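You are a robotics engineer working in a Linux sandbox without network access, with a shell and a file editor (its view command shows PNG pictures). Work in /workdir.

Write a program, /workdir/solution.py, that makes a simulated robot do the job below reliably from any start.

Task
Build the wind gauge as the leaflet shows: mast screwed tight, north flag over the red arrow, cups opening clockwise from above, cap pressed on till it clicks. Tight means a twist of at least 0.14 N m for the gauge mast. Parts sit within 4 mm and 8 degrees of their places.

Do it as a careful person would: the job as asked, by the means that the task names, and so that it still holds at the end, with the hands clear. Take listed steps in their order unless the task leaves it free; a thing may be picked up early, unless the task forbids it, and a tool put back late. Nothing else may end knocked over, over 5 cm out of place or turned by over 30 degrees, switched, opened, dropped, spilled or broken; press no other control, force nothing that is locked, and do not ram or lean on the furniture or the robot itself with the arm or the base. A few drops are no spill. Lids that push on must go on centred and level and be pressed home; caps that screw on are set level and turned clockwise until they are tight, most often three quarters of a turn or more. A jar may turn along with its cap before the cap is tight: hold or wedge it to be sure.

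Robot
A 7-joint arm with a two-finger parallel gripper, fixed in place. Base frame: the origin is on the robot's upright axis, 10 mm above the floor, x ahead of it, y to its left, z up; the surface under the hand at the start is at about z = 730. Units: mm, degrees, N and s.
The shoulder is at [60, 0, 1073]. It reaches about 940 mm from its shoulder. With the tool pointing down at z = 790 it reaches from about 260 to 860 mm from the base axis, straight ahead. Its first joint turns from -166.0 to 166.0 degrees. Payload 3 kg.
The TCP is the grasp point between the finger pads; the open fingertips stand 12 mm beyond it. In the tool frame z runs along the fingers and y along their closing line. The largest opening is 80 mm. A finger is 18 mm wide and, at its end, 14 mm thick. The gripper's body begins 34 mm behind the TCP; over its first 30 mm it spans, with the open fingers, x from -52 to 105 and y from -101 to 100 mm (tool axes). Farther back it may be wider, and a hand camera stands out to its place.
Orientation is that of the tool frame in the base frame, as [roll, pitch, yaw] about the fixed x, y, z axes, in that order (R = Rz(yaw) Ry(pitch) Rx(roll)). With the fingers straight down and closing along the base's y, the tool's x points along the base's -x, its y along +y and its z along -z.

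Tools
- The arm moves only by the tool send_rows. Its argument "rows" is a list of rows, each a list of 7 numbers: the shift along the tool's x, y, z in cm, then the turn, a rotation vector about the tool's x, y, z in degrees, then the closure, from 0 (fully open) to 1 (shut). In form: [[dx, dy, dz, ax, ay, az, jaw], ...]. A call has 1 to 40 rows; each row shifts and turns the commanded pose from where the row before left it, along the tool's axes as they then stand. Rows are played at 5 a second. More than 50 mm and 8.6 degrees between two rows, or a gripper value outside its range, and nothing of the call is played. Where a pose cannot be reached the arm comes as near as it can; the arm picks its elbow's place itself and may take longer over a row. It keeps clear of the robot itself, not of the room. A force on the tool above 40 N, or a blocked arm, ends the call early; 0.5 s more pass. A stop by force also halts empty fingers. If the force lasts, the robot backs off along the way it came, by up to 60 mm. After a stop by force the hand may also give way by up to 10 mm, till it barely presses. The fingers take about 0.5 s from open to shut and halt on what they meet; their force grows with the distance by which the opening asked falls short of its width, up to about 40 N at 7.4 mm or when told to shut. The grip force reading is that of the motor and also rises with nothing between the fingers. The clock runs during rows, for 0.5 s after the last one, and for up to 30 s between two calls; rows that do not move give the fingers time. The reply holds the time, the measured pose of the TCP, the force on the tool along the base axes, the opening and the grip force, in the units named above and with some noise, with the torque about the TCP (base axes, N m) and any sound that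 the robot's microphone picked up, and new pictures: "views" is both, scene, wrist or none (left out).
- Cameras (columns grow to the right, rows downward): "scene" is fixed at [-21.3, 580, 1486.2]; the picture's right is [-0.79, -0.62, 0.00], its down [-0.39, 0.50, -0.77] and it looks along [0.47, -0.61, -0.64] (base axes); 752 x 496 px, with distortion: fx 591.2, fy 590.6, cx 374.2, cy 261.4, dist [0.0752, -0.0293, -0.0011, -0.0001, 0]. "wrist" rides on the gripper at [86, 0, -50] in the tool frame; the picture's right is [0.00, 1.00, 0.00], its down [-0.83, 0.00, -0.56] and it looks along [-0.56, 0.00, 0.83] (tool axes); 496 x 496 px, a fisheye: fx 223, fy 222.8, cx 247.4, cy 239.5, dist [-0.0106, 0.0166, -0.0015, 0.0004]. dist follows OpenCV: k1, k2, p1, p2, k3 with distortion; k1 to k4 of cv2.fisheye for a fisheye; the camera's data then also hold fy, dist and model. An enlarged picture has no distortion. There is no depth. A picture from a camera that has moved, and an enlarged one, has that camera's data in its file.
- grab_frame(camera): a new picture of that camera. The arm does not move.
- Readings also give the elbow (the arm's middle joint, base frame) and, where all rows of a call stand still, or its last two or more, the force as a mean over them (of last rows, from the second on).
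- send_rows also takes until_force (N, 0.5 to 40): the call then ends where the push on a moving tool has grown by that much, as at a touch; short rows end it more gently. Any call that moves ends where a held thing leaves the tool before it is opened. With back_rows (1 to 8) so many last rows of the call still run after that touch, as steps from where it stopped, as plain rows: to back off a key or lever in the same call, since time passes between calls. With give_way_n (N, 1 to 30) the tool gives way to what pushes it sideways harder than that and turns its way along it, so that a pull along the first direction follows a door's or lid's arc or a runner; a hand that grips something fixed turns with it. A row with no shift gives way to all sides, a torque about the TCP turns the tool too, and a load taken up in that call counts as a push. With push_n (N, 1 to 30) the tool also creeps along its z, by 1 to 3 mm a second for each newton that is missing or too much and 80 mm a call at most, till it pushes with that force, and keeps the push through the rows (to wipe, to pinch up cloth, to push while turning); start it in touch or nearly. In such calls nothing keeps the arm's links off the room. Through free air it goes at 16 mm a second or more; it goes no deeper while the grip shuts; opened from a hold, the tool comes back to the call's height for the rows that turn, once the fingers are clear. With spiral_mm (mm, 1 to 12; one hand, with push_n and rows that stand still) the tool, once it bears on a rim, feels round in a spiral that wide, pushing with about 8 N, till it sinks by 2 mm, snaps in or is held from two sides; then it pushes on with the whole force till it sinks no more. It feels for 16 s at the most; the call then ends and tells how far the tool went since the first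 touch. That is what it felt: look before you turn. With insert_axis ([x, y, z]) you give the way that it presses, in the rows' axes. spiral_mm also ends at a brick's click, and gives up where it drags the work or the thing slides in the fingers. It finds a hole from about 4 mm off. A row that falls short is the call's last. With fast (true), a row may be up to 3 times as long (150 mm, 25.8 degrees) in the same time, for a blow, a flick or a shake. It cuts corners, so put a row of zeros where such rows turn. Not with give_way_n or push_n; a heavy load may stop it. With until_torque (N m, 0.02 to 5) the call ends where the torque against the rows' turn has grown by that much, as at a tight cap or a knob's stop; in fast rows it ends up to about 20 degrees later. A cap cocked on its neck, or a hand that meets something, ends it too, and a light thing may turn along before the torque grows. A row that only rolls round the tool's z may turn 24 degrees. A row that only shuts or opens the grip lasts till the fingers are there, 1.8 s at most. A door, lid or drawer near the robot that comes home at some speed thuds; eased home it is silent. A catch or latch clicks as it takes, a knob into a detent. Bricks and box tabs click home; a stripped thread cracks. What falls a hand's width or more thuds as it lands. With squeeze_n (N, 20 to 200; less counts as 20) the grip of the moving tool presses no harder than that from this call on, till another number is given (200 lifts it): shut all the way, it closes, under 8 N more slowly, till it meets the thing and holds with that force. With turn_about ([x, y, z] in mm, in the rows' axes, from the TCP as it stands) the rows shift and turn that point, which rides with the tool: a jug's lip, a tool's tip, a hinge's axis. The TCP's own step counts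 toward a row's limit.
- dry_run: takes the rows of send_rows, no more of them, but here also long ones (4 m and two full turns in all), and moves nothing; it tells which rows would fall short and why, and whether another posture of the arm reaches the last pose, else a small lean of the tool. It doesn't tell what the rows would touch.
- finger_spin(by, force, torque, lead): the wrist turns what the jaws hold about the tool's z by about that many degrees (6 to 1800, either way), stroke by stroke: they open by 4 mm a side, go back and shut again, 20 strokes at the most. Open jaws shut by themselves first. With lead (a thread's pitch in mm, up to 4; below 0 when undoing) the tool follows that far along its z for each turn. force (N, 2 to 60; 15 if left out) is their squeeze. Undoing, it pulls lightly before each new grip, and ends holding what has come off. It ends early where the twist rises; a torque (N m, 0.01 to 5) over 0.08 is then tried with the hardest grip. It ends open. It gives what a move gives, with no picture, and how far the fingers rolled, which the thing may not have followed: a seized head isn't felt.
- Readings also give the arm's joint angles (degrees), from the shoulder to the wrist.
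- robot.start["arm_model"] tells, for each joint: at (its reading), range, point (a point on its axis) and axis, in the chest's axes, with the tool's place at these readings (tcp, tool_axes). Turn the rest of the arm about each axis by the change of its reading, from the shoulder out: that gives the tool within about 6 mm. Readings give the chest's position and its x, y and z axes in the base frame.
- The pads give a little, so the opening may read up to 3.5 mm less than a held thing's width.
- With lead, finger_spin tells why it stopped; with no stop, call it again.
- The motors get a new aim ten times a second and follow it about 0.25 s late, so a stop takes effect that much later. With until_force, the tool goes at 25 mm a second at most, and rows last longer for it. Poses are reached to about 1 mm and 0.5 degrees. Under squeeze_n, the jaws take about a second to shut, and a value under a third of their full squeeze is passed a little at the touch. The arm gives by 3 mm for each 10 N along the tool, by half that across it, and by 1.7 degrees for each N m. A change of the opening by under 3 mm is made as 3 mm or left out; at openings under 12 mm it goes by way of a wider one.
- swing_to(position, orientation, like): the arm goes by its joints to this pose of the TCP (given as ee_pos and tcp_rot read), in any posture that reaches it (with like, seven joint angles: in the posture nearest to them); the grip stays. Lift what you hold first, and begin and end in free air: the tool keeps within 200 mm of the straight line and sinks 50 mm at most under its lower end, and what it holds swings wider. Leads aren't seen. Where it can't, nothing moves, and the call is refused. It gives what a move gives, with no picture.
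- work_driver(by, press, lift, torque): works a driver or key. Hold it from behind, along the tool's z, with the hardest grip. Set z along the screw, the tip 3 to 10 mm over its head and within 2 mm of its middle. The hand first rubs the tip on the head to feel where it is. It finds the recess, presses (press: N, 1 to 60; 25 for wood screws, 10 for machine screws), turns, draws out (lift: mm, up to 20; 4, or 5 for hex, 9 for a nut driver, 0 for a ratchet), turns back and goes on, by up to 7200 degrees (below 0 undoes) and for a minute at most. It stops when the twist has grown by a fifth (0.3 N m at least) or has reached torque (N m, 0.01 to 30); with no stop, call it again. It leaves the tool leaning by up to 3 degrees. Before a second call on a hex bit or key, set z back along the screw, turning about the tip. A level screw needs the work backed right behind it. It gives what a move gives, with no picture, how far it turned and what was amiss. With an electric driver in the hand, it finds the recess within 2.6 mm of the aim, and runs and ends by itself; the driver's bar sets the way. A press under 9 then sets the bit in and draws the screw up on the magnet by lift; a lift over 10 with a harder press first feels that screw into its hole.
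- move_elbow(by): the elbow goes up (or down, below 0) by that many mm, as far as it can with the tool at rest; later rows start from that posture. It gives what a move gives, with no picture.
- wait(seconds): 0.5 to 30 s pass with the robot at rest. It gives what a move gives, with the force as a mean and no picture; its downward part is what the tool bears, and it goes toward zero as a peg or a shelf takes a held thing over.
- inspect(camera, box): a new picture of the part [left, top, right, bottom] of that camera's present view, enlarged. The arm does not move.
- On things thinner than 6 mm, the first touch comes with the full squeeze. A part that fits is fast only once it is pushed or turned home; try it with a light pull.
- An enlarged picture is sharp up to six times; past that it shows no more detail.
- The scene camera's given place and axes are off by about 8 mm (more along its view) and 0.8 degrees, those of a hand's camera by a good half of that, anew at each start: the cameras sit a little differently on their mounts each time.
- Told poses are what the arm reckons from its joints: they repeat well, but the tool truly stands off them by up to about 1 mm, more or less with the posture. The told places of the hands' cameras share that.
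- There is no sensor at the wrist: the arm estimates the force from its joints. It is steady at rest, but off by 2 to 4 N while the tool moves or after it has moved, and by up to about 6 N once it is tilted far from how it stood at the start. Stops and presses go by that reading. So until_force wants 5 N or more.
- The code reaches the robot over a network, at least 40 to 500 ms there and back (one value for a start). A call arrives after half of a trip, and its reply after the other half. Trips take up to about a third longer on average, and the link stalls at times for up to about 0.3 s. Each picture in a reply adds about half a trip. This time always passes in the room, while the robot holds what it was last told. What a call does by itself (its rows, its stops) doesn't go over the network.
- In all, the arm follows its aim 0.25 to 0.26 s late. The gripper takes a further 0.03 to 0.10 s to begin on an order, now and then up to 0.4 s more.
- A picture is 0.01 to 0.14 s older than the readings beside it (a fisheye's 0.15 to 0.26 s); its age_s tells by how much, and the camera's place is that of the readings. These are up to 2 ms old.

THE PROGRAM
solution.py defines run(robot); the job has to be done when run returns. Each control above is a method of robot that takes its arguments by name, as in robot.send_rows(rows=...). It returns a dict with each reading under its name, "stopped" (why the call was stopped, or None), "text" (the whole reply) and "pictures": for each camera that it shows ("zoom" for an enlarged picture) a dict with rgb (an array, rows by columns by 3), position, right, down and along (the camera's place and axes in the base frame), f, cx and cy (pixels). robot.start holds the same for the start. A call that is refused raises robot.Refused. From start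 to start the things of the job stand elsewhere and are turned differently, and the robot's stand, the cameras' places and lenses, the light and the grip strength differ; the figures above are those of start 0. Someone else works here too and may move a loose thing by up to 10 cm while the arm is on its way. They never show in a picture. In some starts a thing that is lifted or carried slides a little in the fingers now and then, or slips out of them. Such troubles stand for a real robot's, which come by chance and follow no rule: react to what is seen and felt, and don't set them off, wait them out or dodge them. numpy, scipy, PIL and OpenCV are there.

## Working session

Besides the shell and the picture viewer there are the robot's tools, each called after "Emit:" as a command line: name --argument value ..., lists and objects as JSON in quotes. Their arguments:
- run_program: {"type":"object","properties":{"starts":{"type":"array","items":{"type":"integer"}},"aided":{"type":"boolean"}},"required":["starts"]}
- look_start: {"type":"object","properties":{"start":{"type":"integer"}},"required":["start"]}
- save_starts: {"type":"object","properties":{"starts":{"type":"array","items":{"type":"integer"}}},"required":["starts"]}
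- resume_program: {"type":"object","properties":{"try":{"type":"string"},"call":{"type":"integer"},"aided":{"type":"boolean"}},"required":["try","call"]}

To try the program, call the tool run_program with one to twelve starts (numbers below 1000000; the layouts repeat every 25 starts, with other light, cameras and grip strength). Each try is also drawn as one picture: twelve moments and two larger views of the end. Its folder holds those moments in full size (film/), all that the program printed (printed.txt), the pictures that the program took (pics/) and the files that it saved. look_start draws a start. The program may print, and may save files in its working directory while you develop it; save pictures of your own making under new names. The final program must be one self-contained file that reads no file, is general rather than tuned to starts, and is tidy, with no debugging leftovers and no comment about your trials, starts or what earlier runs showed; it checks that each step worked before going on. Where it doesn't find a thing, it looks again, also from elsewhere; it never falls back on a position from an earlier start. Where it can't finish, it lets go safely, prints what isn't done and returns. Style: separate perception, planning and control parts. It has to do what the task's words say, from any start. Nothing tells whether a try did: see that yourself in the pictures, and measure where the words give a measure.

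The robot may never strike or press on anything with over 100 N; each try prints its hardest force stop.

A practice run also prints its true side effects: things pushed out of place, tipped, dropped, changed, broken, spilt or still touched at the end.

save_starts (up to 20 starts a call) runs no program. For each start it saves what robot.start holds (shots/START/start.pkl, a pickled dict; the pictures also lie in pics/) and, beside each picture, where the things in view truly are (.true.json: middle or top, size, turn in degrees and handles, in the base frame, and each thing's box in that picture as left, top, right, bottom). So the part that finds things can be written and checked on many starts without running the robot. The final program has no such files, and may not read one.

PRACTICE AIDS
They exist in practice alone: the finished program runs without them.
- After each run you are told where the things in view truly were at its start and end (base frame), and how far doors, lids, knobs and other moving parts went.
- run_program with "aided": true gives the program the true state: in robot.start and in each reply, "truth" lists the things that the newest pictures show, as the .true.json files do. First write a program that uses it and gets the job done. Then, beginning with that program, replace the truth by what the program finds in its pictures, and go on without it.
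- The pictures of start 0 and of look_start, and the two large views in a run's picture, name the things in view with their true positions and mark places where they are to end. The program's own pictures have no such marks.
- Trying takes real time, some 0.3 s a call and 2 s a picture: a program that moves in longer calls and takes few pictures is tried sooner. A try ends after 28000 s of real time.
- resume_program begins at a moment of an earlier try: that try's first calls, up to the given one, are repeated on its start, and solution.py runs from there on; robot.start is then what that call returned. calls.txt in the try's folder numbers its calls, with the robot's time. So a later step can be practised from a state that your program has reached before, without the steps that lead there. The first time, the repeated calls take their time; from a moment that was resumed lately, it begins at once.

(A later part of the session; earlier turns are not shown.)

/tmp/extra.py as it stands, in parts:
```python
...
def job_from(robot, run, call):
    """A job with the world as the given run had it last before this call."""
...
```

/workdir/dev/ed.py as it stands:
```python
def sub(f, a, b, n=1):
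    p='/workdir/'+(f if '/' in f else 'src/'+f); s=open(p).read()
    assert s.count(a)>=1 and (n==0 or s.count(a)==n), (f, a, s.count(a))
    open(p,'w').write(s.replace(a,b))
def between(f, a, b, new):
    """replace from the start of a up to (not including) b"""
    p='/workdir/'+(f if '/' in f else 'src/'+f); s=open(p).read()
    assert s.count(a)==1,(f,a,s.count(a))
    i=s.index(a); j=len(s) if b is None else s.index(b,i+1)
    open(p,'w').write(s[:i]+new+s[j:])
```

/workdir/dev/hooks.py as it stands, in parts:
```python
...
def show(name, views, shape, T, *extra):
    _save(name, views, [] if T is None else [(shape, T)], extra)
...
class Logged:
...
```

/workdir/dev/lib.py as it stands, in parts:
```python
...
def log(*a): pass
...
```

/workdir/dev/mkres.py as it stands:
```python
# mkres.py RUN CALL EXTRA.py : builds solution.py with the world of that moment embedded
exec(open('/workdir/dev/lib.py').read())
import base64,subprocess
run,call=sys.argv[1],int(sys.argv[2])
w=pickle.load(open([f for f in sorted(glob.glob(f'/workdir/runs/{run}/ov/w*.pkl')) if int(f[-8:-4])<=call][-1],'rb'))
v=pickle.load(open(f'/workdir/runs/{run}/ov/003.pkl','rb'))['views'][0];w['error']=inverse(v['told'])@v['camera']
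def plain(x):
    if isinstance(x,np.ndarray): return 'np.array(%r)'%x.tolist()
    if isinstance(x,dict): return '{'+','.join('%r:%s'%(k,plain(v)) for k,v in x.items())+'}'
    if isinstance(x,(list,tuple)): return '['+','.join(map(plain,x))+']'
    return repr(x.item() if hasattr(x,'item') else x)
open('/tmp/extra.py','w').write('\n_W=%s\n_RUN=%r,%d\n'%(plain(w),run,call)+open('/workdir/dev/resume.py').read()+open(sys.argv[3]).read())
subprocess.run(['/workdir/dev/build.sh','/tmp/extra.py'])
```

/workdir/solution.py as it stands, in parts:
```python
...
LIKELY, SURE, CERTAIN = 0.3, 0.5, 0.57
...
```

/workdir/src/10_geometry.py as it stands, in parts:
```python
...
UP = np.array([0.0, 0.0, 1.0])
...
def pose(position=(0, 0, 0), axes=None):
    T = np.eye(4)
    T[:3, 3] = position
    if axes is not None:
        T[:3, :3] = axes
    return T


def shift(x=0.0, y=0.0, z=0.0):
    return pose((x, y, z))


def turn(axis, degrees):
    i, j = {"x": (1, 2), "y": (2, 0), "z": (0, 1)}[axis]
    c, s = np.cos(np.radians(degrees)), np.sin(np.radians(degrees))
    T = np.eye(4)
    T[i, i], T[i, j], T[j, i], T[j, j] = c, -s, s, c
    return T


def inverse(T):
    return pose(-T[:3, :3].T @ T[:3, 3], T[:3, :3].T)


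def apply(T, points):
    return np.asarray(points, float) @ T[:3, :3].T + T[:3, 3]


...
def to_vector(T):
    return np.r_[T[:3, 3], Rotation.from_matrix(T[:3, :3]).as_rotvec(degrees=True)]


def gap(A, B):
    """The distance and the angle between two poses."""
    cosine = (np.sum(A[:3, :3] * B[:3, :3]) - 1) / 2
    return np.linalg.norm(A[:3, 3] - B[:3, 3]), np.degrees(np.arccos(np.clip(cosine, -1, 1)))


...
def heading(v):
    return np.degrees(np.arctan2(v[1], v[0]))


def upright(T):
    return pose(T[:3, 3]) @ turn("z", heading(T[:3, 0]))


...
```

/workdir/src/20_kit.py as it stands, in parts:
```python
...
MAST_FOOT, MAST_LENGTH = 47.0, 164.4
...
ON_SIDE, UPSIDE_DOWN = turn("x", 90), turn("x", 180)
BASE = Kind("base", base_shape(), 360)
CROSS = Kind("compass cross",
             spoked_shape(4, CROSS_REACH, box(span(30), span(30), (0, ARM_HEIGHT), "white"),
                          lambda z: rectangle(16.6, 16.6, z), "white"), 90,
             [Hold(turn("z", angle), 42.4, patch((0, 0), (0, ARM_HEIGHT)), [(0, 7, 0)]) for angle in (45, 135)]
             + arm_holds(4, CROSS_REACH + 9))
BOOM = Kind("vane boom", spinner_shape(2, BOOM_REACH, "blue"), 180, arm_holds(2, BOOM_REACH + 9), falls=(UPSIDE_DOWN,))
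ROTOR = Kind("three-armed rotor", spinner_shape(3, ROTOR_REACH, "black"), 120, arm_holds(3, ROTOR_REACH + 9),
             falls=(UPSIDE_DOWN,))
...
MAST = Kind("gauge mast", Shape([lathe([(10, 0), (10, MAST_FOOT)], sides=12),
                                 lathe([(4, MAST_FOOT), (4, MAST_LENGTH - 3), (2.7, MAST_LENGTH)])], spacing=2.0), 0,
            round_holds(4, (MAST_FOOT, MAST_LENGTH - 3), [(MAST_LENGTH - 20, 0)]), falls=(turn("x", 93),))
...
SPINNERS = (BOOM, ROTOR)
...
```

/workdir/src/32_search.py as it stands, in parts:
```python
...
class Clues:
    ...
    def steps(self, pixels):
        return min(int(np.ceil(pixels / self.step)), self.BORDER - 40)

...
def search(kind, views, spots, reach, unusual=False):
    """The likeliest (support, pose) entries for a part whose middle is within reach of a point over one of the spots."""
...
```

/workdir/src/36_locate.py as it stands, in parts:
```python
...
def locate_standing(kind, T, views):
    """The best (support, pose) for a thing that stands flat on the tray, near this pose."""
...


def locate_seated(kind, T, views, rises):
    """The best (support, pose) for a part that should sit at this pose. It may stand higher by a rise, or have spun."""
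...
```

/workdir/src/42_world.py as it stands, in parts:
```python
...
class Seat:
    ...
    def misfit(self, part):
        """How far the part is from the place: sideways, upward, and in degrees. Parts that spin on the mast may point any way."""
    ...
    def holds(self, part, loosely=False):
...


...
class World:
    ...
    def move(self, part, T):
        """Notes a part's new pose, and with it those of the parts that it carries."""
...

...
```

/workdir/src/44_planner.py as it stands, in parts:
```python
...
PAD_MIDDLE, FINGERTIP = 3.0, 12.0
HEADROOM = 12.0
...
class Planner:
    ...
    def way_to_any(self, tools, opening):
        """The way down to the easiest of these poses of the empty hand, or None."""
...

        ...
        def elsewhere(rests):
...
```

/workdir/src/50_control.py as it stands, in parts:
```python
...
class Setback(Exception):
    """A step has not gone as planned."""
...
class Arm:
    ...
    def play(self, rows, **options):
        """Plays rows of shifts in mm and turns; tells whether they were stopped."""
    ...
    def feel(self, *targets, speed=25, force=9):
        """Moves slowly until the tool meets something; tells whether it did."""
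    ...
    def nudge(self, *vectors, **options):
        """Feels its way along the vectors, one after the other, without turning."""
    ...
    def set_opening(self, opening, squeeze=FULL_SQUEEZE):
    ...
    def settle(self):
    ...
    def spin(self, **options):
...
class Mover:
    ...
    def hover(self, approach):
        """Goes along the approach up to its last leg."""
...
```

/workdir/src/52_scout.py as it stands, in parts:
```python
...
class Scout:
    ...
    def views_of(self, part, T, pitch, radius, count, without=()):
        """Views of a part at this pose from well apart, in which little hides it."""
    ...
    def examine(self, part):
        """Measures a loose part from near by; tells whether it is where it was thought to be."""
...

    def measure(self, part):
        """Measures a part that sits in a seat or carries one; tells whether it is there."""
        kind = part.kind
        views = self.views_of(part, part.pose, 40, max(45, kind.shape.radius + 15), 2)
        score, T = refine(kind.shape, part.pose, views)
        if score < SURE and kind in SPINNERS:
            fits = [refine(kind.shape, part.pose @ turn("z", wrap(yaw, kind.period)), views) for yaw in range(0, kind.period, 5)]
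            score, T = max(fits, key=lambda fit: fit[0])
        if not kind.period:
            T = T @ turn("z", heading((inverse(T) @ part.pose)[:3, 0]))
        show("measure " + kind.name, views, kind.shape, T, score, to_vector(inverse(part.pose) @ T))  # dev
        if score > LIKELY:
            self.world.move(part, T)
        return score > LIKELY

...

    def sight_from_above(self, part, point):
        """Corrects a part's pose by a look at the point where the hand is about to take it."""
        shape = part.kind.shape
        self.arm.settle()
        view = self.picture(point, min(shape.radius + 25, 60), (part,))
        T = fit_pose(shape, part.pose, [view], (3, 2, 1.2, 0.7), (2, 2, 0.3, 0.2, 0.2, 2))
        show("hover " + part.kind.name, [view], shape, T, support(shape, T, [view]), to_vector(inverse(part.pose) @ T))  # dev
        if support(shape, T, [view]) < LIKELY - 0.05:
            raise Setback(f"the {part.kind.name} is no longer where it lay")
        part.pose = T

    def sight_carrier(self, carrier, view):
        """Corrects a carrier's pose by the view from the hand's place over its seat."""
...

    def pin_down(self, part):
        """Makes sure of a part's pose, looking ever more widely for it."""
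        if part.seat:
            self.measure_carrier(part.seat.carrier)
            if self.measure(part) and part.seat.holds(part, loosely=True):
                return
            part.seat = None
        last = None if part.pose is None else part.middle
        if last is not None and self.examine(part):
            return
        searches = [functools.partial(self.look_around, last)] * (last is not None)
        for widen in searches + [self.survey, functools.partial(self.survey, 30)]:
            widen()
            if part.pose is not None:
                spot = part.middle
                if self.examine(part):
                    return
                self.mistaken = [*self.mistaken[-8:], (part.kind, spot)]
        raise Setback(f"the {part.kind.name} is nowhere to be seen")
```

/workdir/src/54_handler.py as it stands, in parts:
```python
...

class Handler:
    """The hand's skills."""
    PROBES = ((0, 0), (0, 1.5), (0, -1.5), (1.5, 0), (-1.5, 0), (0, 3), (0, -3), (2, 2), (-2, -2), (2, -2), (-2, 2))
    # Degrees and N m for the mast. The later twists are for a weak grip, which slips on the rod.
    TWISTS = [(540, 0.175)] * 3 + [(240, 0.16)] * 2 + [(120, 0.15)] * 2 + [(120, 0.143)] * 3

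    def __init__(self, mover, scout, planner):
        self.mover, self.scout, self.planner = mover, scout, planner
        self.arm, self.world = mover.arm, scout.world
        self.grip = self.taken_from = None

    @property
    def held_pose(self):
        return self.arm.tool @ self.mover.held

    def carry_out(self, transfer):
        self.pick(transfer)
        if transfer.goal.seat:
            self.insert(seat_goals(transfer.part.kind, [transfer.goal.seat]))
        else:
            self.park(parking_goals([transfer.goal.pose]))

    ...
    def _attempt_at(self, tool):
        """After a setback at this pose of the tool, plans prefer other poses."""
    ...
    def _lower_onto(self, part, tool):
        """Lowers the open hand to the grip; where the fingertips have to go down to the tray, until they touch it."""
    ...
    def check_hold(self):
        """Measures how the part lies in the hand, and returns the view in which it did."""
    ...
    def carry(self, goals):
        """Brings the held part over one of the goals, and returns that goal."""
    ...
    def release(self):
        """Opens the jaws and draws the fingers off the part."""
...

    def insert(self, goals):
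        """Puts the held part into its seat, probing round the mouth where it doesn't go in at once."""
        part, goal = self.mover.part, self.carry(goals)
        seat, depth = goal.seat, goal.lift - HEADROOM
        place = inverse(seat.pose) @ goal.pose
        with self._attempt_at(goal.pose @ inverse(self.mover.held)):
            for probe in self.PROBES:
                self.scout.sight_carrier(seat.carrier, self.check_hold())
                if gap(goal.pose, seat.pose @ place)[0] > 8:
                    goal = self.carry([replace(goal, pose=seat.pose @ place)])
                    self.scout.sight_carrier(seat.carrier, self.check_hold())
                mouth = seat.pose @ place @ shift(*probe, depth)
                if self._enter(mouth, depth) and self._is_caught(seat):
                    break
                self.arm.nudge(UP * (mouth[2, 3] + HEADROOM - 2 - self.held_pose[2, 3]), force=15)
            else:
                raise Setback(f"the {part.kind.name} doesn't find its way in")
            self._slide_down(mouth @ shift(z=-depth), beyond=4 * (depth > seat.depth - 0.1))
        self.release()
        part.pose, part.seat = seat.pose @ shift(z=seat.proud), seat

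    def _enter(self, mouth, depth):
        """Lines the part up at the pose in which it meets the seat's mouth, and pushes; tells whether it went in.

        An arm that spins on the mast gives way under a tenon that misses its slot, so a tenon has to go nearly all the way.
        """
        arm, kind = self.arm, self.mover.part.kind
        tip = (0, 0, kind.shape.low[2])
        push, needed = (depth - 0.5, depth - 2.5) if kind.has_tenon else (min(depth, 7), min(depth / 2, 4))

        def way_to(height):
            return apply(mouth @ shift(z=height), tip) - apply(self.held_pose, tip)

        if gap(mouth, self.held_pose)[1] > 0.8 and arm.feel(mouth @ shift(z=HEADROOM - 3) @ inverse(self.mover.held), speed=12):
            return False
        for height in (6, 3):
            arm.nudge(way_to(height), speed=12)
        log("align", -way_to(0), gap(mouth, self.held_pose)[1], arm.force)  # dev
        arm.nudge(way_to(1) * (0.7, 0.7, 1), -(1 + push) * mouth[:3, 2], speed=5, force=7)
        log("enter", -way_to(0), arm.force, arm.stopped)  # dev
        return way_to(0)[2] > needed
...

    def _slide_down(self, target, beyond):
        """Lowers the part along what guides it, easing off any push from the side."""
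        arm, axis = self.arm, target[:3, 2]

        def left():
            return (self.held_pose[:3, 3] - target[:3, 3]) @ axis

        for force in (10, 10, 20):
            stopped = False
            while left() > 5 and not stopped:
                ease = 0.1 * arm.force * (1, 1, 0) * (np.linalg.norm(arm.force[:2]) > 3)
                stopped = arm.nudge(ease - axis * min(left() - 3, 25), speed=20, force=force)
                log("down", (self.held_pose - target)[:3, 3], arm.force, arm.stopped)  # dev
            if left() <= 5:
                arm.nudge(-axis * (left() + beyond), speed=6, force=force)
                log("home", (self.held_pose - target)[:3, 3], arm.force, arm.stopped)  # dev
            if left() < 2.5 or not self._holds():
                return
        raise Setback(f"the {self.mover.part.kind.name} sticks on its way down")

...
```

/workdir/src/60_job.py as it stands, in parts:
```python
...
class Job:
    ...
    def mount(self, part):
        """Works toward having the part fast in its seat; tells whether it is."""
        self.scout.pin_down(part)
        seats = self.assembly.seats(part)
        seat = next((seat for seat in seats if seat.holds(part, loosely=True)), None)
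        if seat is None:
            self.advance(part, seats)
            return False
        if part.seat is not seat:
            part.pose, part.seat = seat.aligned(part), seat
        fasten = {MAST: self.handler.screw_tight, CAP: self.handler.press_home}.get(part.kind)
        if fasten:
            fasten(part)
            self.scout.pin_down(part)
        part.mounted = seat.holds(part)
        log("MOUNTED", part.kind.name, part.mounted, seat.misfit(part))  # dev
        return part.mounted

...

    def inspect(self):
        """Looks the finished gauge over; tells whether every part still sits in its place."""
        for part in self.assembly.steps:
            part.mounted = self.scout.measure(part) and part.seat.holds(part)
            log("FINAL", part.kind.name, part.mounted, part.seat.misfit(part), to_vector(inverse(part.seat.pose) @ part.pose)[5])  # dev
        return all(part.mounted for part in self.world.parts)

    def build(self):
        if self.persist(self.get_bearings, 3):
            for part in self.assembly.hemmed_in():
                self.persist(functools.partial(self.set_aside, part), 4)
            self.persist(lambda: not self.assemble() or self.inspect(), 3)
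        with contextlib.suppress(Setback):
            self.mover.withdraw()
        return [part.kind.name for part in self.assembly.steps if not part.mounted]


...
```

```bash
cd /workdir && sed -n 1,215p src/44_planner.py
```

```text
# =============================================================================
# Planning: ways for the hand
# =============================================================================

MARGIN, ARM_MARGIN = 0.8, 12.0
FREE_AIR = 20.0
PAD_MIDDLE, FINGERTIP = 3.0, 12.0
HEADROOM = 12.0


@dataclass
class Load:
    """The jaws' opening, and the shape that they hold with its pose in the tool frame."""
    opening: float
    shape: Shape = None
    held: np.ndarray = None

    def clearance(self, obstacles, tool, enough):
        least = obstacles.clearance(hand_shape(round(self.opening)), tool, enough)
        return least if self.shape is None else obstacles.clearance(self.shape, tool @ self.held, least)


@dataclass
class Approach:
    """Tool poses joined by straight lines, from free air to the work, and the posture at the first."""
    poses: list
    posture: np.ndarray


def way_out(tool):
    """The most upward direction along the pads' faces."""
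    closing = tool[:3, 1]
    return unit(UP - closing[2] * closing)


class Router:
    """Finds ways from free air to the work, and swings through free air."""

    def __init__(self, kinematics, world):
        self.kinematics, self.world = kinematics, world

    def arm_room(self, obstacles, posture, enough):
        """By how much the forearm and the wrist exceed their margin, up to enough."""
        (points,), (axes,), _ = self.kinematics.chain(posture)
        forearm = pose(points[5], np.c_[np.cross(axes[5], axes[4]), axes[5], axes[4]])
        wrist = pose(points[5], np.c_[np.cross(axes[6], axes[5]), -axes[5], axes[6]])
        return obstacles.clearance(WRIST, wrist, obstacles.clearance(FOREARM, forearm, enough + ARM_MARGIN)) - ARM_MARGIN

    def room(self, obstacles, postures, load):
        """The clearance of the arm, the hand and its load in each posture, up to FREE_AIR."""
        return (self.arm_room(obstacles, posture, load.clearance(obstacles, tool, FREE_AIR))
                for posture, tool in zip(np.atleast_2d(postures), self.kinematics.chain(postures)[2]))

    def is_free(self, obstacles, posture, load):
        return next(self.room(obstacles, posture, load)) > FREE_AIR - 0.01

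    def follow(self, posture, tool):
        """The posture after a short straight move to this pose, or None where the arm can't follow."""
        (after,), (reached,) = self.kinematics.solve(tool, posture)
        return after if reached and np.abs(after - posture).max() < 30 else None

    def gate(self, tool, posture, load):
        """The nearest pose in free air that a straight move reaches, with its posture; or None."""
        near, wide = self.world.obstacles(), self.world.obstacles(cluttered=True)
        inward = unit((self.kinematics.shoulder - tool[:3, 3]) * (1, 1, 0))
        outward = unit((tool[:3, 3] - self.world.tray[:3, 3]) * (1, 1, 0))
        least, least_for_arm = load.clearance(near, tool, 4.0) - 0.6, self.arm_room(near, posture, 0.0) - 2
        ways = [(way, posture) for way in unit([UP, UP - tool[:3, 2], -tool[:3, 2], 2 * UP + inward, UP + outward])]
        for length in np.arange(0, 330, 8.0):
            open_ways = []
            for way, posture in ways:
                T = shift(*way * length) @ tool
                posture = self.follow(posture, T) if load.clearance(near, T, 4.0) >= least else None
                if posture is not None and self.arm_room(near, posture, 0.0) >= least_for_arm:
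                    if self.is_free(wide, posture, load):
                        return T, posture
                    open_ways.append((way, posture))
            ways = open_ways
        return None

    def approach(self, tool, posture, lift, load):
        """The way to a tool pose that ends with a move against the vector lift, or None."""
        hover = shift(*lift) @ tool
        obstacles = self.world.obstacles()
        for share in np.linspace(0, 1, 4):
            posture = self.follow(posture, shift(*lift * share) @ tool)
            if posture is None or self.arm_room(obstacles, posture, 0.0) < -2:
                return None
        gate = self.gate(hover, posture, load)
        return gate and Approach([gate[0], hover, tool], gate[1])

    def raised(self, posture):
        """Postures with the tool higher up and nearer to the robot."""
        tool = self.kinematics.tool_at(posture)
        inward = (self.kinematics.shoulder - tool[:3, 3]) * (1, 1, 0)
        pull = unit(inward) * np.clip(np.linalg.norm(inward) - 480, -60, 150)
        targets = [shift(*UP * rise + share * pull) @ tool for rise in (50, 120, 200, 280) for share in (0, 1)]
        postures, reached = self.kinematics.solve(np.array(targets), [posture] * len(targets))
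        return list(postures[reached])

    def swings(self, start, end, load):
        """Lists of postures through which the arm can swing from start to end, the best first: short, and with a load over the tray."""
        obstacles = self.world.obstacles(cluttered=True)
        least = min(14.0, *(room - 1 for room in self.room(obstacles, [start, end], load)))
        nodes = [start, end] + self.raised(start) + self.raised(end) + self.raised((start + end) / 2)

        @functools.lru_cache(maxsize=None)
        def is_clear(a, b):
            distance, angle = gap(self.kinematics.tool_at(nodes[a]), self.kinematics.tool_at(nodes[b]))
            count = int(max(distance / 15 + angle / 6, np.abs(nodes[a] - nodes[b]).max() / 4)) + 3
            return all(room >= least for room in self.room(obstacles, np.linspace(nodes[a], nodes[b], count), load))

        @functools.lru_cache(maxsize=None)
        def cost(a, b):
            effort = 25 + np.linalg.norm((nodes[a] - nodes[b]) * JOINT_EFFORT)
            if load.shape is None:
                return effort
            places = apply(inverse(self.world.tray), self.kinematics.chain(np.linspace(nodes[a], nodes[b], 7))[2][:, :3, 3])
            return effort * (1 + np.maximum(TRAY_FRONT + 60 - places[:, 1], 0).mean() / 30)

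        paths = [(0, *stops, 1) for count in range(3) for stops in itertools.permutations(range(2, len(nodes)), count)]
        for path in sorted(paths, key=lambda path: sum(map(cost, path, path[1:]))):
            if all(is_clear(a, b) for a, b in zip(path, path[1:])):
                yield [nodes[k] for k in path[1:]]

    def viewpoints(self, point, distance, sights, mount, start, load):
        """Postures in free air from which the wrist camera sees the point, the best first.

        sights holds (direction of sight, cost) pairs; mount is the camera's pose in the tool frame.
        """
        obstacles = self.world.obstacles(cluttered=True)
        tools, costs = [], []
        for sight, cost in sights:
            for bearing in heading(point - self.kinematics.shoulder) + np.arange(0, 360, 90):
                across = unit(np.cross(sight, turn("z", bearing)[:3, 0]))
                camera = pose(point - distance * sight, np.c_[np.cross(across, sight), across, sight])
                tools.append(camera @ turn("y", 20) @ shift(*-mount[:3, 3]))
                costs.append(cost)
        options = [(cost + self.kinematics.strain(found[0])[0] + np.linalg.norm((found[0] - start) * JOINT_EFFORT) / 100, found[0])
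                   for cost, found in zip(costs, self.kinematics.postures(tools)) if len(found)]
        for _, posture in sorted(options, key=lambda option: option[0]):
            if self.is_free(obstacles, posture, load):
                yield posture


# =============================================================================
# Planning: grips, and transfers of a part from where it lies to where it belongs
# =============================================================================

@dataclass
class Grip:
    """How the hand takes a part: the tool's pose in the part's frame, and the opening on the way there."""
    hold: Hold
    tool: np.ndarray
    opening: float
    cost: float


@dataclass
class Goal:
    """A pose for a part, reached straight down from lift mm above; without a seat, it is on the tray."""
    pose: np.ndarray
    lift: float
    cost: float = 0.0
    seat: Seat = None


@dataclass
class Transfer:
    part: Part
    grip: Grip
    goal: Goal
    cost: float
    way_in: Approach = None


def release_opening(hold):
    return float(np.clip(hold.width + 8, 13, 80))


def seat_goals(kind, seats, cost=0.0):
    return [Goal(seat.pose @ shift(z=drop) @ twin, seat.depth - drop + HEADROOM, cost + drop / 20, seat)
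            for seat in seats for twin in kind.twins() for drop in seat.drops]


def parking_goals(poses, costs=itertools.repeat(0.0)):
    """A part that lay askew may have to be let go a little above the tray."""
    return [Goal(shift(z=drop) @ T, 20, cost + drop / 3) for T, cost in zip(poses, costs) for drop in (0.6, 2, 4, 7, 11)]


def bite(points):
    """How far inside the pads' outline these points of the tool frame lie."""
    return np.minimum(9 - np.abs(points[:, 0]), np.minimum(points[:, 2] + 5.3, FINGERTIP - points[:, 2]))


class Planner:
    """Chooses grips that suit both ends of a transfer."""
    LEANS = range(-80, 81, 5)

    def __init__(self, router):
        self.router, self.kinematics, self.world = router, router.kinematics, router.world
        self.shunned = []

    def grips(self, kind, T, obstacles):
        """The grips on a part at this pose that leave the hand clear of the obstacles."""
        own = apply(T, kind.shape.cloud)
        grips = []
        for hold, flip in itertools.product(kind.holds, (1, -1)):
            frame = T @ hold.frame
            closing, out = flip * frame[:3, 1], way_out(frame)
            if abs(closing[2]) > 0.8:
                continue
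            axes = np.c_[np.cross(closing, -out), closing, -out]
```

```bash
cd /workdir && sed -n 215,409p src/44_planner.py; cat dev/ed.py; cat dev/build.sh
```

```text
            axes = np.c_[np.cross(closing, -out), closing, -out]
            for lean, (x, z, cost) in itertools.product(self.LEANS, hold.anchors):
                tool = pose(apply(frame, (x, 0, z)), axes) @ turn("y", lean) @ shift(z=-PAD_MIDDLE)
                if not self.kinematics.may_reach(tool):
                    continue
                for spare, penalty in ((12, 0), (6, 0.7)):
                    opening = max(hold.width + spare, 13.0)
                    clear = self._backed_off(tool, out, opening, obstacles)
                    weakness = None if clear is None else self._weakness(hold, frame, clear, own)
                    if weakness is not None:
                        grips.append(Grip(hold, inverse(T) @ clear, opening, cost + penalty + weakness + abs(lean) / 50))
                        break
        return grips

    def rough_grips(self, kind, T, obstacles):
        """Level grips across a part's bulk in all directions, which do to move it to a better place."""
        own = apply(T, kind.shape.cloud)
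        grips = []
        for point, yaw, lean in itertools.product((own.mean(axis=0), (own.mean(axis=0) + T[:3, 3]) / 2), range(0, 360, 15),
                                                  range(-20, 61, 10)):
            tool = shift(*point) @ turn("z", yaw) @ UPSIDE_DOWN @ turn("y", lean) @ shift(z=-PAD_MIDDLE)
            local = apply(inverse(tool), own)
            across = local[np.abs(local[:, 0]) < 11, 1]
            tool, opening = tool @ shift(y=(across.min() + across.max()) / 2), np.ptp(across) + 10
            tool = self._backed_off(tool, UP, opening, obstacles) if opening <= 80 and self.kinematics.may_reach(tool) else None
            if tool is not None:
                local = apply(inverse(tool), own)
                caught = np.sum(bite(local) > 0.5)
                if caught >= 12 and hand_shape(round(opening)).distance(local).min() > MARGIN:
                    hold = Hold(inverse(T) @ tool, np.ptp(across), squeeze=LIGHT_SQUEEZE)
                    grips.append(Grip(hold, hold.frame, opening, 3 + 60 / caught + abs(lean) / 50))
        return grips

    @staticmethod
    def _backed_off(tool, out, opening, obstacles):
        """The tool's pose drawn back just far enough to clear the obstacles, or None."""
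        back = 0.0
        for _ in range(6):
            T = shift(*out * back) @ tool
            lack = MARGIN - obstacles.clearance(hand_shape(round(opening)), T, MARGIN)
            if lack < 0.05:
                return T
            back += lack / out[2]
            if back > 16:
                break
        return None

    @staticmethod
    def _weakness(hold, frame, tool, own):
        """The cost of a small touch between the pads and the part; None where the hand can't hold it so."""
        back = inverse(tool)
        points = apply(back @ frame, np.insert(hold.patch, 1, 0, axis=1))
        depths = bite(points)
        size = np.linalg.norm(np.ptp(points[depths > 0], axis=0)) if depths.max() > 1.5 else 0
        if size < 2.5 or hand_shape(round(hold.width) + 3).distance(apply(back, own)).min() < 0.3:
            return None
        return 12 / size + 2 / depths.max()

    def _ease(self, tools, openings, obstacles, lifts, margin=MARGIN - 0.2):
        """For each tool pose how hard it is to work there; None where it can't be done."""
        results = [None] * len(tools)
        tight = {}
        for k, (tool, opening, moves) in enumerate(zip(tools, openings, lifts)):
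            if tool[2, 2] < -0.08 - 0.04 * margin and self.kinematics.may_reach(tool):
                hand = hand_shape(round(opening))
                if obstacles.clearance(hand, tool, MARGIN) > margin:
                    steps = [shift(*move * share) @ tool for move in moves
                             for share in np.linspace(0, 1, int(np.linalg.norm(move) / 8) + 2)[1:]]
                    least = min(obstacles.clearance(hand, T, 4.0) for T in steps)
                    if least > margin:
                        tight[k] = (4 - least) / 4 + 2 * sum(np.all(np.less(gap(tool, T), (20, 18))) for T in self.shunned)
        for k, found in zip(tight, self.kinematics.postures([tools[k] for k in tight])):
            for posture in found:
                room = self.router.arm_room(obstacles, posture, 20.0)
                if room > margin:
                    results[k] = tight[k] + (20 - room) / 20 + self.kinematics.strain(posture)[0]
                    break
        return results

    def _reachable(self, grips, T, obstacles):
        tools = [T @ grip.tool for grip in grips]
        eases = self._ease(tools, [grip.opening for grip in grips], obstacles, [[30 * way_out(tool)] for tool in tools])
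        return sorted((replace(grip, cost=grip.cost + ease) for grip, ease in zip(grips, eases) if ease is not None),
                      key=lambda grip: grip.cost)

    def picks(self, part, rough=False):
        """The grips with which the arm can take the part, the best first."""
        obstacles = self.world.obstacles(without=(part,))
        grips = (self.rough_grips if rough else self.grips)(part.kind, part.pose, obstacles)
        return self._reachable(grips, part.pose, obstacles)

    def placements(self, part, grips, goals, enough=12, **options):
        """Transfers that bring the part to a goal with one of the grips, the best first."""
        obstacles = self.world.obstacles(without=(part,))
        pairs = sorted((Transfer(part, grip, goal, grip.cost + goal.cost) for grip in grips for goal in goals), key=lambda t: t.cost)
        found = []
        for first in range(0, min(len(pairs), 20000), 200):
            batch = pairs[first:first + 200]
            if len(found) >= enough and found[enough - 1].cost < batch[0].cost + 0.5:
                break
            tools = [t.goal.pose @ t.grip.tool for t in batch]
            eases = self._ease(tools, [release_opening(t.grip.hold) for t in batch], obstacles,
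                               [[t.goal.lift * UP, 25 * way_out(tool)] for t, tool in zip(batch, tools)], **options)
            found += [replace(t, cost=t.cost + ease) for t, ease in zip(batch, eases) if ease is not None]
            found.sort(key=lambda t: t.cost)
        return found

    def way_to_pick(self, part, grip):
        tool = part.pose @ grip.tool
        return self.way(tool, 30 * way_out(tool), Load(grip.opening))

    def way_to_place(self, transfer):
        load = Load(transfer.grip.hold.width, transfer.part.kind.shape, inverse(transfer.grip.tool))
        with self.world.supposing(transfer.part):
            return self.way(transfer.goal.pose @ transfer.grip.tool, transfer.goal.lift * UP, load)

    def way(self, tool, lift, load):
        ways = (self.router.approach(tool, posture, lift, load) for posture in self.kinematics.postures([tool])[0])
        return next(filter(None, ways), None)

    def way_to_any(self, tools, opening):
        """The way down to the easiest of these poses of the empty hand, or None."""
        eases = self._ease(tools, [opening] * len(tools), self.world.obstacles(), [[30 * UP]] * len(tools))
        ranked = sorted((ease, k) for k, ease in enumerate(eases) if ease is not None)
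        return next(filter(None, (self.way(tools[k], 30 * UP, Load(opening)) for _, k in ranked)), None)

    def direct(self, part, grips, goals):
        """The best transfer of the part to one of the goals, or None."""
        ways = {}
        for transfer in self.placements(part, grips, goals)[:40]:
            if id(transfer.grip) not in ways:
                ways[id(transfer.grip)] = self.way_to_pick(part, transfer.grip)
            transfer.way_in = ways[id(transfer.grip)]
            if transfer.way_in and self.way_to_place(transfer):
                return transfer
        return None

    def free_spots(self, part, count=7):
        """Clear places on the tray for the part, the handiest first."""
        spots = apply(self.world.tray, [(x, y, 0) for x in range(-400, 401, 20) for y in range(-170, 81, 20)])
        points = np.concatenate(self.world.obstacles(without=(part,)).clouds)
        tall = np.r_[points[points[:, 2] > self.world.tray[2, 3] + 35], apply(self.world.base.pose, circle(100, 0))]
        room = cKDTree(np.r_[points, tall][:, :2]).query(spots[:, :2])[0] - part.kind.shape.radius
        elbow_room = cKDTree(tall[:, :2]).query(spots[:, :2])[0]
        reach = np.linalg.norm((spots - self.kinematics.shoulder)[:, :2], axis=1)
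        merit = np.minimum(room, 40) / 20 + np.minimum(elbow_room, 150) / 50 - np.abs(reach - 500) / 120
        chosen = []
        for k in np.argsort(-merit):
            if room[k] > 8 and len(chosen) < count and all(np.linalg.norm(spots[k] - other) > 70 for other in chosen):
                chosen.append(spots[k])
        return chosen

    def parking_poses(self, part, rest):
        """The part's poses at free places and in various directions, for one way of resting."""
        return [set_down(part.kind.shape, turn("z", yaw) @ rest, spot) for spot in self.free_spots(part) for yaw in range(0, 360, 30)]

    @staticmethod
    def tray_rests(kind):
        return [rest for rest in kind.rests if not kind.has_tenon or rest[2, 2] < 0.5] or kind.falls

    def staged(self, part, grips, goals):
        """The best transfer to a free place from which another grip brings the part to a goal, or None."""
        obstacles = self.world.obstacles(without=(part,))
        ground = Obstacles(obstacles.blocks, obstacles.clouds[-1:])
        poses, costs = [], []
        for family in filter(None, (self.parking_poses(part, rest) for rest in self.tray_rests(part.kind) if grips)):
            finals = {}
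            for transfer in self.placements(part, self.grips(part.kind, family[0], ground), goals, enough=30)[:40]:
                if len(finals) < 12 and id(transfer.grip) not in finals and self.way_to_place(transfer):
                    finals[id(transfer.grip)] = replace(transfer.grip, cost=transfer.cost)
            for T in family:
                reachable = self._reachable(list(finals.values()), T, obstacles)
                if reachable:
                    poses.append(T)
                    costs.append(reachable[0].cost + 1.5 / len(reachable))
        return self.direct(part, thinned(np.array(grips), 40), parking_goals(poses, costs))

    def aside(self, part, stands=()):
        """The best transfer to one of the stands or to any other free place, or None."""
        def elsewhere(rests):
            poses = [T for rest in rests for T in self.parking_poses(part, rest)
                     if np.linalg.norm(apply(T, part.kind.shape.middle) - part.middle) > 60]
            return parking_goals(poses, np.linspace(0, 2, len(poses)))

        grips = thinned(np.array(self.picks(part)), 40)
        transfer = self.direct(part, grips, seat_goals(part.kind, stands)) if part.kind.has_tenon else None
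        if transfer or part.seat:
            return transfer
        return (self.direct(part, grips, elsewhere(self.tray_rests(part.kind)))
                or self.direct(part, self.picks(part, rough=True)[:40], elsewhere([pose(axes=part.pose[:3, :3])])))

    def toward(self, part, goals):
        """The next transfer on the part's way to a goal, or None. Where no one grip does, it is first laid down elsewhere."""
        grips = self.picks(part)
        return self.direct(part, grips, goals) or self.staged(part, grips, goals) or (self.aside(part) if len(grips) < 15 else None)
def sub(f, a, b, n=1):
    p='/workdir/'+(f if '/' in f else 'src/'+f); s=open(p).read()
    assert s.count(a)>=1 and (n==0 or s.count(a)==n), (f, a, s.count(a))
    open(p,'w').write(s.replace(a,b))
def between(f, a, b, new):
    """replace from the start of a up to (not including) b"""
    p='/workdir/'+(f if '/' in f else 'src/'+f); s=open(p).read()
    assert s.count(a)==1,(f,a,s.count(a))
    i=s.index(a); j=len(s) if b is None else s.index(b,i+1)
    open(p,'w').write(s[:i]+new+s[j:])
#!/bin/bash
# build.sh [final | extra dev file]
cd /workdir
if [ "$1" = final ]; then cat src/*.py | grep -v '# dev$' > solution.py; else cat src/*.py dev/hooks.py $1 > solution.py; fi
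python3 -m py_compile solution.py
```

```bash
cd /workdir && cat > /tmp/e1.py <<'EOF'
exec(open('/workdir/dev/ed.py').read())
between('52_scout.py','    def measure(self, part):','    def sight_from_above','''    def measure(self, part, least=LIKELY, pitch=40):
        """Measures a part that sits in a seat or carries one; tells whether it is there."""
        kind = part.kind
        views = self.views_of(part, part.pose, pitch, max(45, kind.shape.radius + 15), 2)
        if part.seat:
            score, T = locate_seated(kind, part.pose, views, np.r_[-3, 3:part.seat.depth:3])
        else:
            score, T = locate_standing(kind, part.pose, views)
        if not kind.period:
            T = T @ turn("z", heading((inverse(T) @ part.pose)[:3, 0]))
        show("measure " + kind.name, views, kind.shape, T, score, to_vector(inverse(part.pose) @ T))  # dev
        if score > least:
            self.world.move(part, T)
        return score > least

    def measure_carrier(self, carrier):
        """Measures a carrier; where it isn't clearly seen, the base may have been moved with all that is on it."""
        if self.measure(carrier, SURE - 0.05):
            return
        base = self.world.base
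        views = self.views_of(base, base.pose, 35, 190, 2, [part for part in self.world.parts if part.seat])
        fits = search(BASE, views, [base.pose[:3, 3]], 110)
        if fits and fits[0][0] > LIKELY and np.any(np.greater(gap(fits[0][1], base.pose), (8, 4))):
            self.world.move(base, upright(fits[0][1]))
        self.measure(base)
        if not self.measure(carrier, pitch=28):
            raise Setback(f"the {carrier.kind.name} is not where it was")

    def is_seated(self, part):
        """Whether a part sits in its seat. A look that says no is checked from elsewhere."""
        expected = part.pose
        for pitch in (40, 58):
            self.world.move(part, expected)
            if self.measure(part, pitch=pitch) and part.seat.holds(part, loosely=True):
                return True
        return False

''')
between('52_scout.py','    def pin_down(self, part):',None,'''    def pin_down(self, part):
        """Makes sure of a part's pose. One that has left its seat unseen is sought there again the next time."""
        seat = part.seat
        if seat:
            self.measure_carrier(seat.carrier)
            if self.is_seated(part):
                return
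        part.seat = None
        if not self._track_down(part):
            part.seat, part.pose = seat, seat and seat.pose
            raise Setback(f"the {part.kind.name} is nowhere to be seen")

    def _track_down(self, part):
        """Looks ever more widely for a loose part; tells whether it is found."""
        last = None if part.pose is None else part.middle
        if last is not None and self.examine(part):
            return True
        searches = [functools.partial(self.look_around, last)] * (last is not None)
        for widen in searches + [self.survey, functools.partial(self.survey, 30)]:
            widen()
            if part.pose is not None:
                spot = part.middle
                if self.examine(part):
                    return True
                self.mistaken = [*self.mistaken[-8:], (part.kind, spot)]
        return False
''')
sub('60_job.py','''            fasten(part)
            self.scout.pin_down(part)
''','''            fasten(part)
            self.scout.measure_carrier(seat.carrier)
            self.scout.measure(part)
''')
between('60_job.py','    def inspect(self):','    def build(self):','''    def inspect(self):
        """Looks whether the parts that stand in slots have stayed there; tells whether all have."""
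        self.scout.measure(self.world.base)
        for carrier in map(self.world.part, (CROSS, BOOM, ROTOR)):
            self.scout.measure(carrier)
            for part in self.world.parts:
                if part.seat.carrier is carrier:
                    part.mounted = self.scout.is_seated(part)
                    log("FINAL", part.kind.name, part.mounted, part.seat.misfit(part))  # dev
        return all(part.mounted for part in self.world.parts)

''')
sub('54_handler.py','''class Handler:
    """The hand's skills."""
    PROBES = ((0, 0), (0, 1.5), (0, -1.5), (1.5, 0), (-1.5, 0), (0, 3), (0, -3), (2, 2), (-2, -2), (2, -2), (-2, 2))
    # Degrees and N m for the mast. The later twists are for a weak grip, which slips on the rod.
    TWISTS = [(540, 0.175)] * 3 + [(240, 0.16)] * 2 + [(120, 0.15)] * 2 + [(120, 0.143)] * 3
''','''class Prober:
    """Chooses where to feel for a seat's mouth, from a belief about how far it lies from where it is seen."""
    OFFSETS = np.array(list(itertools.product(np.linspace(-4.5, 4.5, 31), repeat=2)))

    def __init__(self):
        self.belief = (2 + np.sum(self.OFFSETS ** 2, axis=1)) ** -2

    def _chances(self, spots):
        """For each spot and each offset of the mouth, how likely a push at that spot goes in."""
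        return np.clip(1.8 - cdist(spots, self.OFFSETS, "chebyshev"), 0, 0.9)

    def aim(self):
        return self.OFFSETS[np.argmax(self._chances(self.OFFSETS) @ self.belief)]

    def note_miss(self, spot):
        self.belief = self.belief * (1 - self._chances([spot])[0])


class Handler:
    """The hand's skills."""
    MOST_PROBES = 11
''')
between('54_handler.py','    def insert(self, goals):','    def _slide_down','''    def insert(self, goals):
        """Puts the held part into its seat, probing round the mouth where it doesn't go in at once."""
        part, goal, prober = self.mover.part, self.carry(goals), Prober()
        seat, depth = goal.seat, goal.lift - HEADROOM
        place = inverse(seat.pose) @ goal.pose
        with self._attempt_at(goal.pose @ inverse(self.mover.held)):
            for _ in range(self.MOST_PROBES):
                self.scout.sight_carrier(seat.carrier, self.check_hold())
                if gap(goal.pose, seat.pose @ place)[0] > 8:
                    goal = self.carry([replace(goal, pose=seat.pose @ place)])
                    self.scout.sight_carrier(seat.carrier, self.check_hold())
                mouth = seat.pose @ shift(*prober.aim(), depth) @ place
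                if self._is_caught(seat, depth, self._enter(mouth, depth)):
                    break
                prober.note_miss(apply(inverse(seat.pose), self.held_tip)[:2])
                self.arm.nudge(UP * (mouth[2, 3] + HEADROOM - 2 - self.held_pose[2, 3]), force=15)
            else:
                raise Setback(f"the {part.kind.name} doesn't find its way in")
            self._slide_down(mouth @ shift(z=-depth), beyond=4 * (depth > seat.depth - 0.1))
        self.release()
        part.pose, part.seat = seat.pose @ shift(z=seat.proud), seat

    def _enter(self, mouth, depth):
        """Lines the part up at the pose in which it meets the seat's mouth, and pushes; returns how far it went past it."""
        arm, kind = self.arm, self.mover.part.kind
        push = depth - 0.5 if kind.has_tenon else min(depth, 7)

        def way_to(height):
            return apply(mouth, (0, 0, height + kind.shape.low[2])) - self.held_tip

        if gap(mouth, self.held_pose)[1] > 0.8 and arm.feel(mouth @ shift(z=HEADROOM - 3) @ inverse(self.mover.held), speed=12):
            return 0.0
        for height in (6, 3):
            arm.nudge(way_to(height), speed=12)
        log("align", -way_to(0), gap(mouth, self.held_pose)[1], arm.force)  # dev
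        arm.nudge(way_to(1) * (0.7, 0.7, 1), -(1 + push) * mouth[:3, 2], speed=5, force=7)
        log("enter", -way_to(0), arm.force, arm.stopped)  # dev
        return way_to(0)[2]

    def _is_caught(self, seat, depth, sunk):
        """Whether the held part, which has sunk so far past the seat's mouth, is inside it.

        An arm that spins on the mast tips or turns aside under a tenon that misses its slot, so there it takes more proof.
        """
        if seat.carrier.kind not in SPINNERS:
            return sunk > min(depth / 2, 4.5)
        if sunk < 9:
            return False
        self.scout.sight_carrier(seat.carrier, self.check_hold())
        return np.linalg.norm(apply(inverse(seat.pose), self.held_tip)[:2]) < 4

''')
sub('54_handler.py','''        return self.arm.tool @ self.mover.held

''','''        return self.arm.tool @ self.mover.held

    @property
    def held_tip(self):
        """The point of the held part that goes into its seat first."""
        return apply(self.held_pose, (0, 0, self.mover.part.kind.shape.low[2]))

''')
EOF
python3 /tmp/e1.py && cat > dev/x_foot2.py <<'EOF'


def run(robot):
    robot = Logged(robot)
    job = job_from(robot, *_RUN); arm = job.mover.arm; W = job.world
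    mast = W.part(MAST); mast.seat = job.assembly.steps[mast][0]; mast.pose = mast.seat.pose
    def yaw():
        r = robot.grab_frame(camera='scene')
        return [(t['name'][-5:], t['yaw']) for t in r['truth'] if t['name'] in ('gauge mast', 'compass cross')]
    log(yaw())
    arm.spin(by=270, force=60, lead=1.25, torque=0.09); log(yaw(), arm.text.split('fingers rolled')[1].replace('\n', ' ')[:50])
    arm.nudge(35 * UP)
    T = mast.pose @ shift(z=MAST_FOOT - 12)
    way = job.planner.way_to_any([T @ turn('z', y) @ UPSIDE_DOWN @ turn('y', l) @ shift(z=-PAD_MIDDLE) for y in range(0, 360, 15) for l in (-60, -50, -40, 40, 50, 60)], 30)
    arm.set_opening(30); job.mover.hover(way); job.handler._lower_onto(mast, way.poses[-1])
    def twist(angle, **k):
        a = arm.tool; d = to_vector(inverse(a) @ T @ turn('z', -2) @ inverse(T) @ a)
        arm.play([d] * int(angle / 2), **k)
        return arm.opening
    for k in range(6):
        arm.set_opening(0, 30); arm.settle()
        log('held', arm.opening, [twist(6) for _ in range(6)], arm.force); arm.set_opening(30); log(yaw())
        arm.feel(way.poses[-1])
EOF
python3 dev/mkres.py 019_start5 197 dev/x_foot2.py; ls runs | tail -20
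```

```text
018_start0
018_start1
018_start11
018_start3
018_start4
018_start8
019_start10
019_start12
019_start15
019_start16
019_start18
019_start19
019_start21
019_start22
019_start4
019_start5
019_start6
019_start9
020_start19
021_start5
```

Emit:
resume_program --try "019_start5" --call 197 --aided true

```text
start 5: the program ran to its end; ended at 595 s after 79 calls; force stops 0; side effects: none; picture: runs/022_start5/film.png
truly, at the start (base frame, mm): compass cross middle [179.0, 659.0, 749.0], turned 158.0 degrees; north flag middle [778.0, 72.0, 748.0], turned 87.0 degrees; east flag middle [414.0, 286.0, 748.0], turned 119.0 degrees; south flag middle [671.0, 120.0, 748.0], turned -23.0 degrees; west flag middle [767.0, 241.0, 748.0], turned -7.0 degrees; brass bearing middle [242.0, 392.0, 747.0], turned -45.0 degrees; vane boom middle [73.0, 526.0, 751.0], turned -58.0 degrees; spacer sleeve middle [362.0, 340.0, 771.0], turned 154.0 degrees; three-armed rotor middle [385.0, 533.0, 751.0], turned -42.0 degrees; vane tail middle [569.0, 126.0, 774.0], turned -42.0 degrees; vane pointer middle [653.0, 51.0, 771.0], turned -42.0 degrees; wind cup middle [671.0, 366.0, 762.0], turned 58.0 degrees; wind cup middle [707.0, -16.0, 753.0], turned 160.0 degrees; wind cup middle [842.0, 195.0, 756.0], turned 12.0 degrees; gauge mast middle [466.0, 210.0, 825.0], turned -42.0 degrees; mast cap middle [341.0, 302.0, 752.0], turned 22.0 degrees
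truly, at the end (base frame, mm): compass cross middle [491.0, 388.0, 799.0], turned -132.0 degrees; east flag middle [196.0, 478.0, 748.0], turned 0.0 degrees; south flag middle [671.0, 120.0, 748.0], turned -23.0 degrees; west flag middle [767.0, 241.0, 748.0], turned -7.0 degrees; brass bearing middle [242.0, 392.0, 747.0], turned -45.0 degrees; vane boom middle [73.0, 526.0, 751.0], turned -58.0 degrees; spacer sleeve middle [362.0, 340.0, 771.0], turned 154.0 degrees; three-armed rotor middle [385.0, 532.0, 751.0], turned -42.0 degrees; vane tail middle [569.0, 126.0, 774.0], turned -42.0 degrees; vane pointer middle [653.0, 51.0, 771.0], turned -42.0 degrees; wind cup middle [707.0, -16.0, 753.0], turned 160.0 degrees; wind cup middle [842.0, 195.0, 756.0], turned 12.0 degrees; gauge mast middle [492.0, 388.0, 889.0], turned -53.0 degrees; mast cap middle [341.0, 302.0, 752.0], turned 22.0 degrees; wind gauge base middle [492.0, 388.0, 779.0], turned -42.0 degrees; wind gauge board middle [461.0, 355.0, 749.0], turned -42.0 degrees
```

```bash
cd /workdir && cat runs/022_start5/printed.txt | cut -c1-220 | head -40; ls runs/022_start5; cat runs/022_start5/log.txt 2>/dev/null | cut -c1-220 | head -30
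```

```text
calls.txt
film
film.png
io.txt
log.txt
pics
printed.txt
solution.py
3 2 [('cross', -131.0), (' mast', -50.0)]
5 61 [('cross', -131.0), (' mast', 40.0)] : 270.0 strokes: 3
21 106 held 19.40 [19.4, 19.4, 19.4, 19.4, 19.4, 19.4] [0.2 3.8 -0.6]
23 110 [('cross', -131.0), (' mast', 4.0)]
32 145 held 19.40 [19.4, 19.4, 19.4, 19.4, 19.4, 19.4] [1.6 -0.6 -1.5]
34 147 [('cross', -131.0), (' mast', -32.0)]
43 183 held 19.40 [19.4, 19.4, 19.4, 19.4, 19.4, 19.4] [-0.8 -2.3 -0.3]
45 186 [('cross', -132.0), (' mast', -49.0)]
54 223 held 19.40 [19.4, 19.4, 19.4, 19.4, 19.4, 19.4] [-0.4 -0.7 -1]
56 226 [('cross', -132.0), (' mast', -51.0)]
65 263 held 19.40 [19.4, 19.4, 19.4, 19.4, 19.4, 19.4] [1 0.7 -0.6]
67 266 [('cross', -132.0), (' mast', -52.0)]
76 302 held 19.40 [19.4, 19.4, 19.4, 19.4, 19.4, 19.4] [0.8 0.2 -1.6]
78 306 [('cross', -132.0), (' mast', -53.0)]
```

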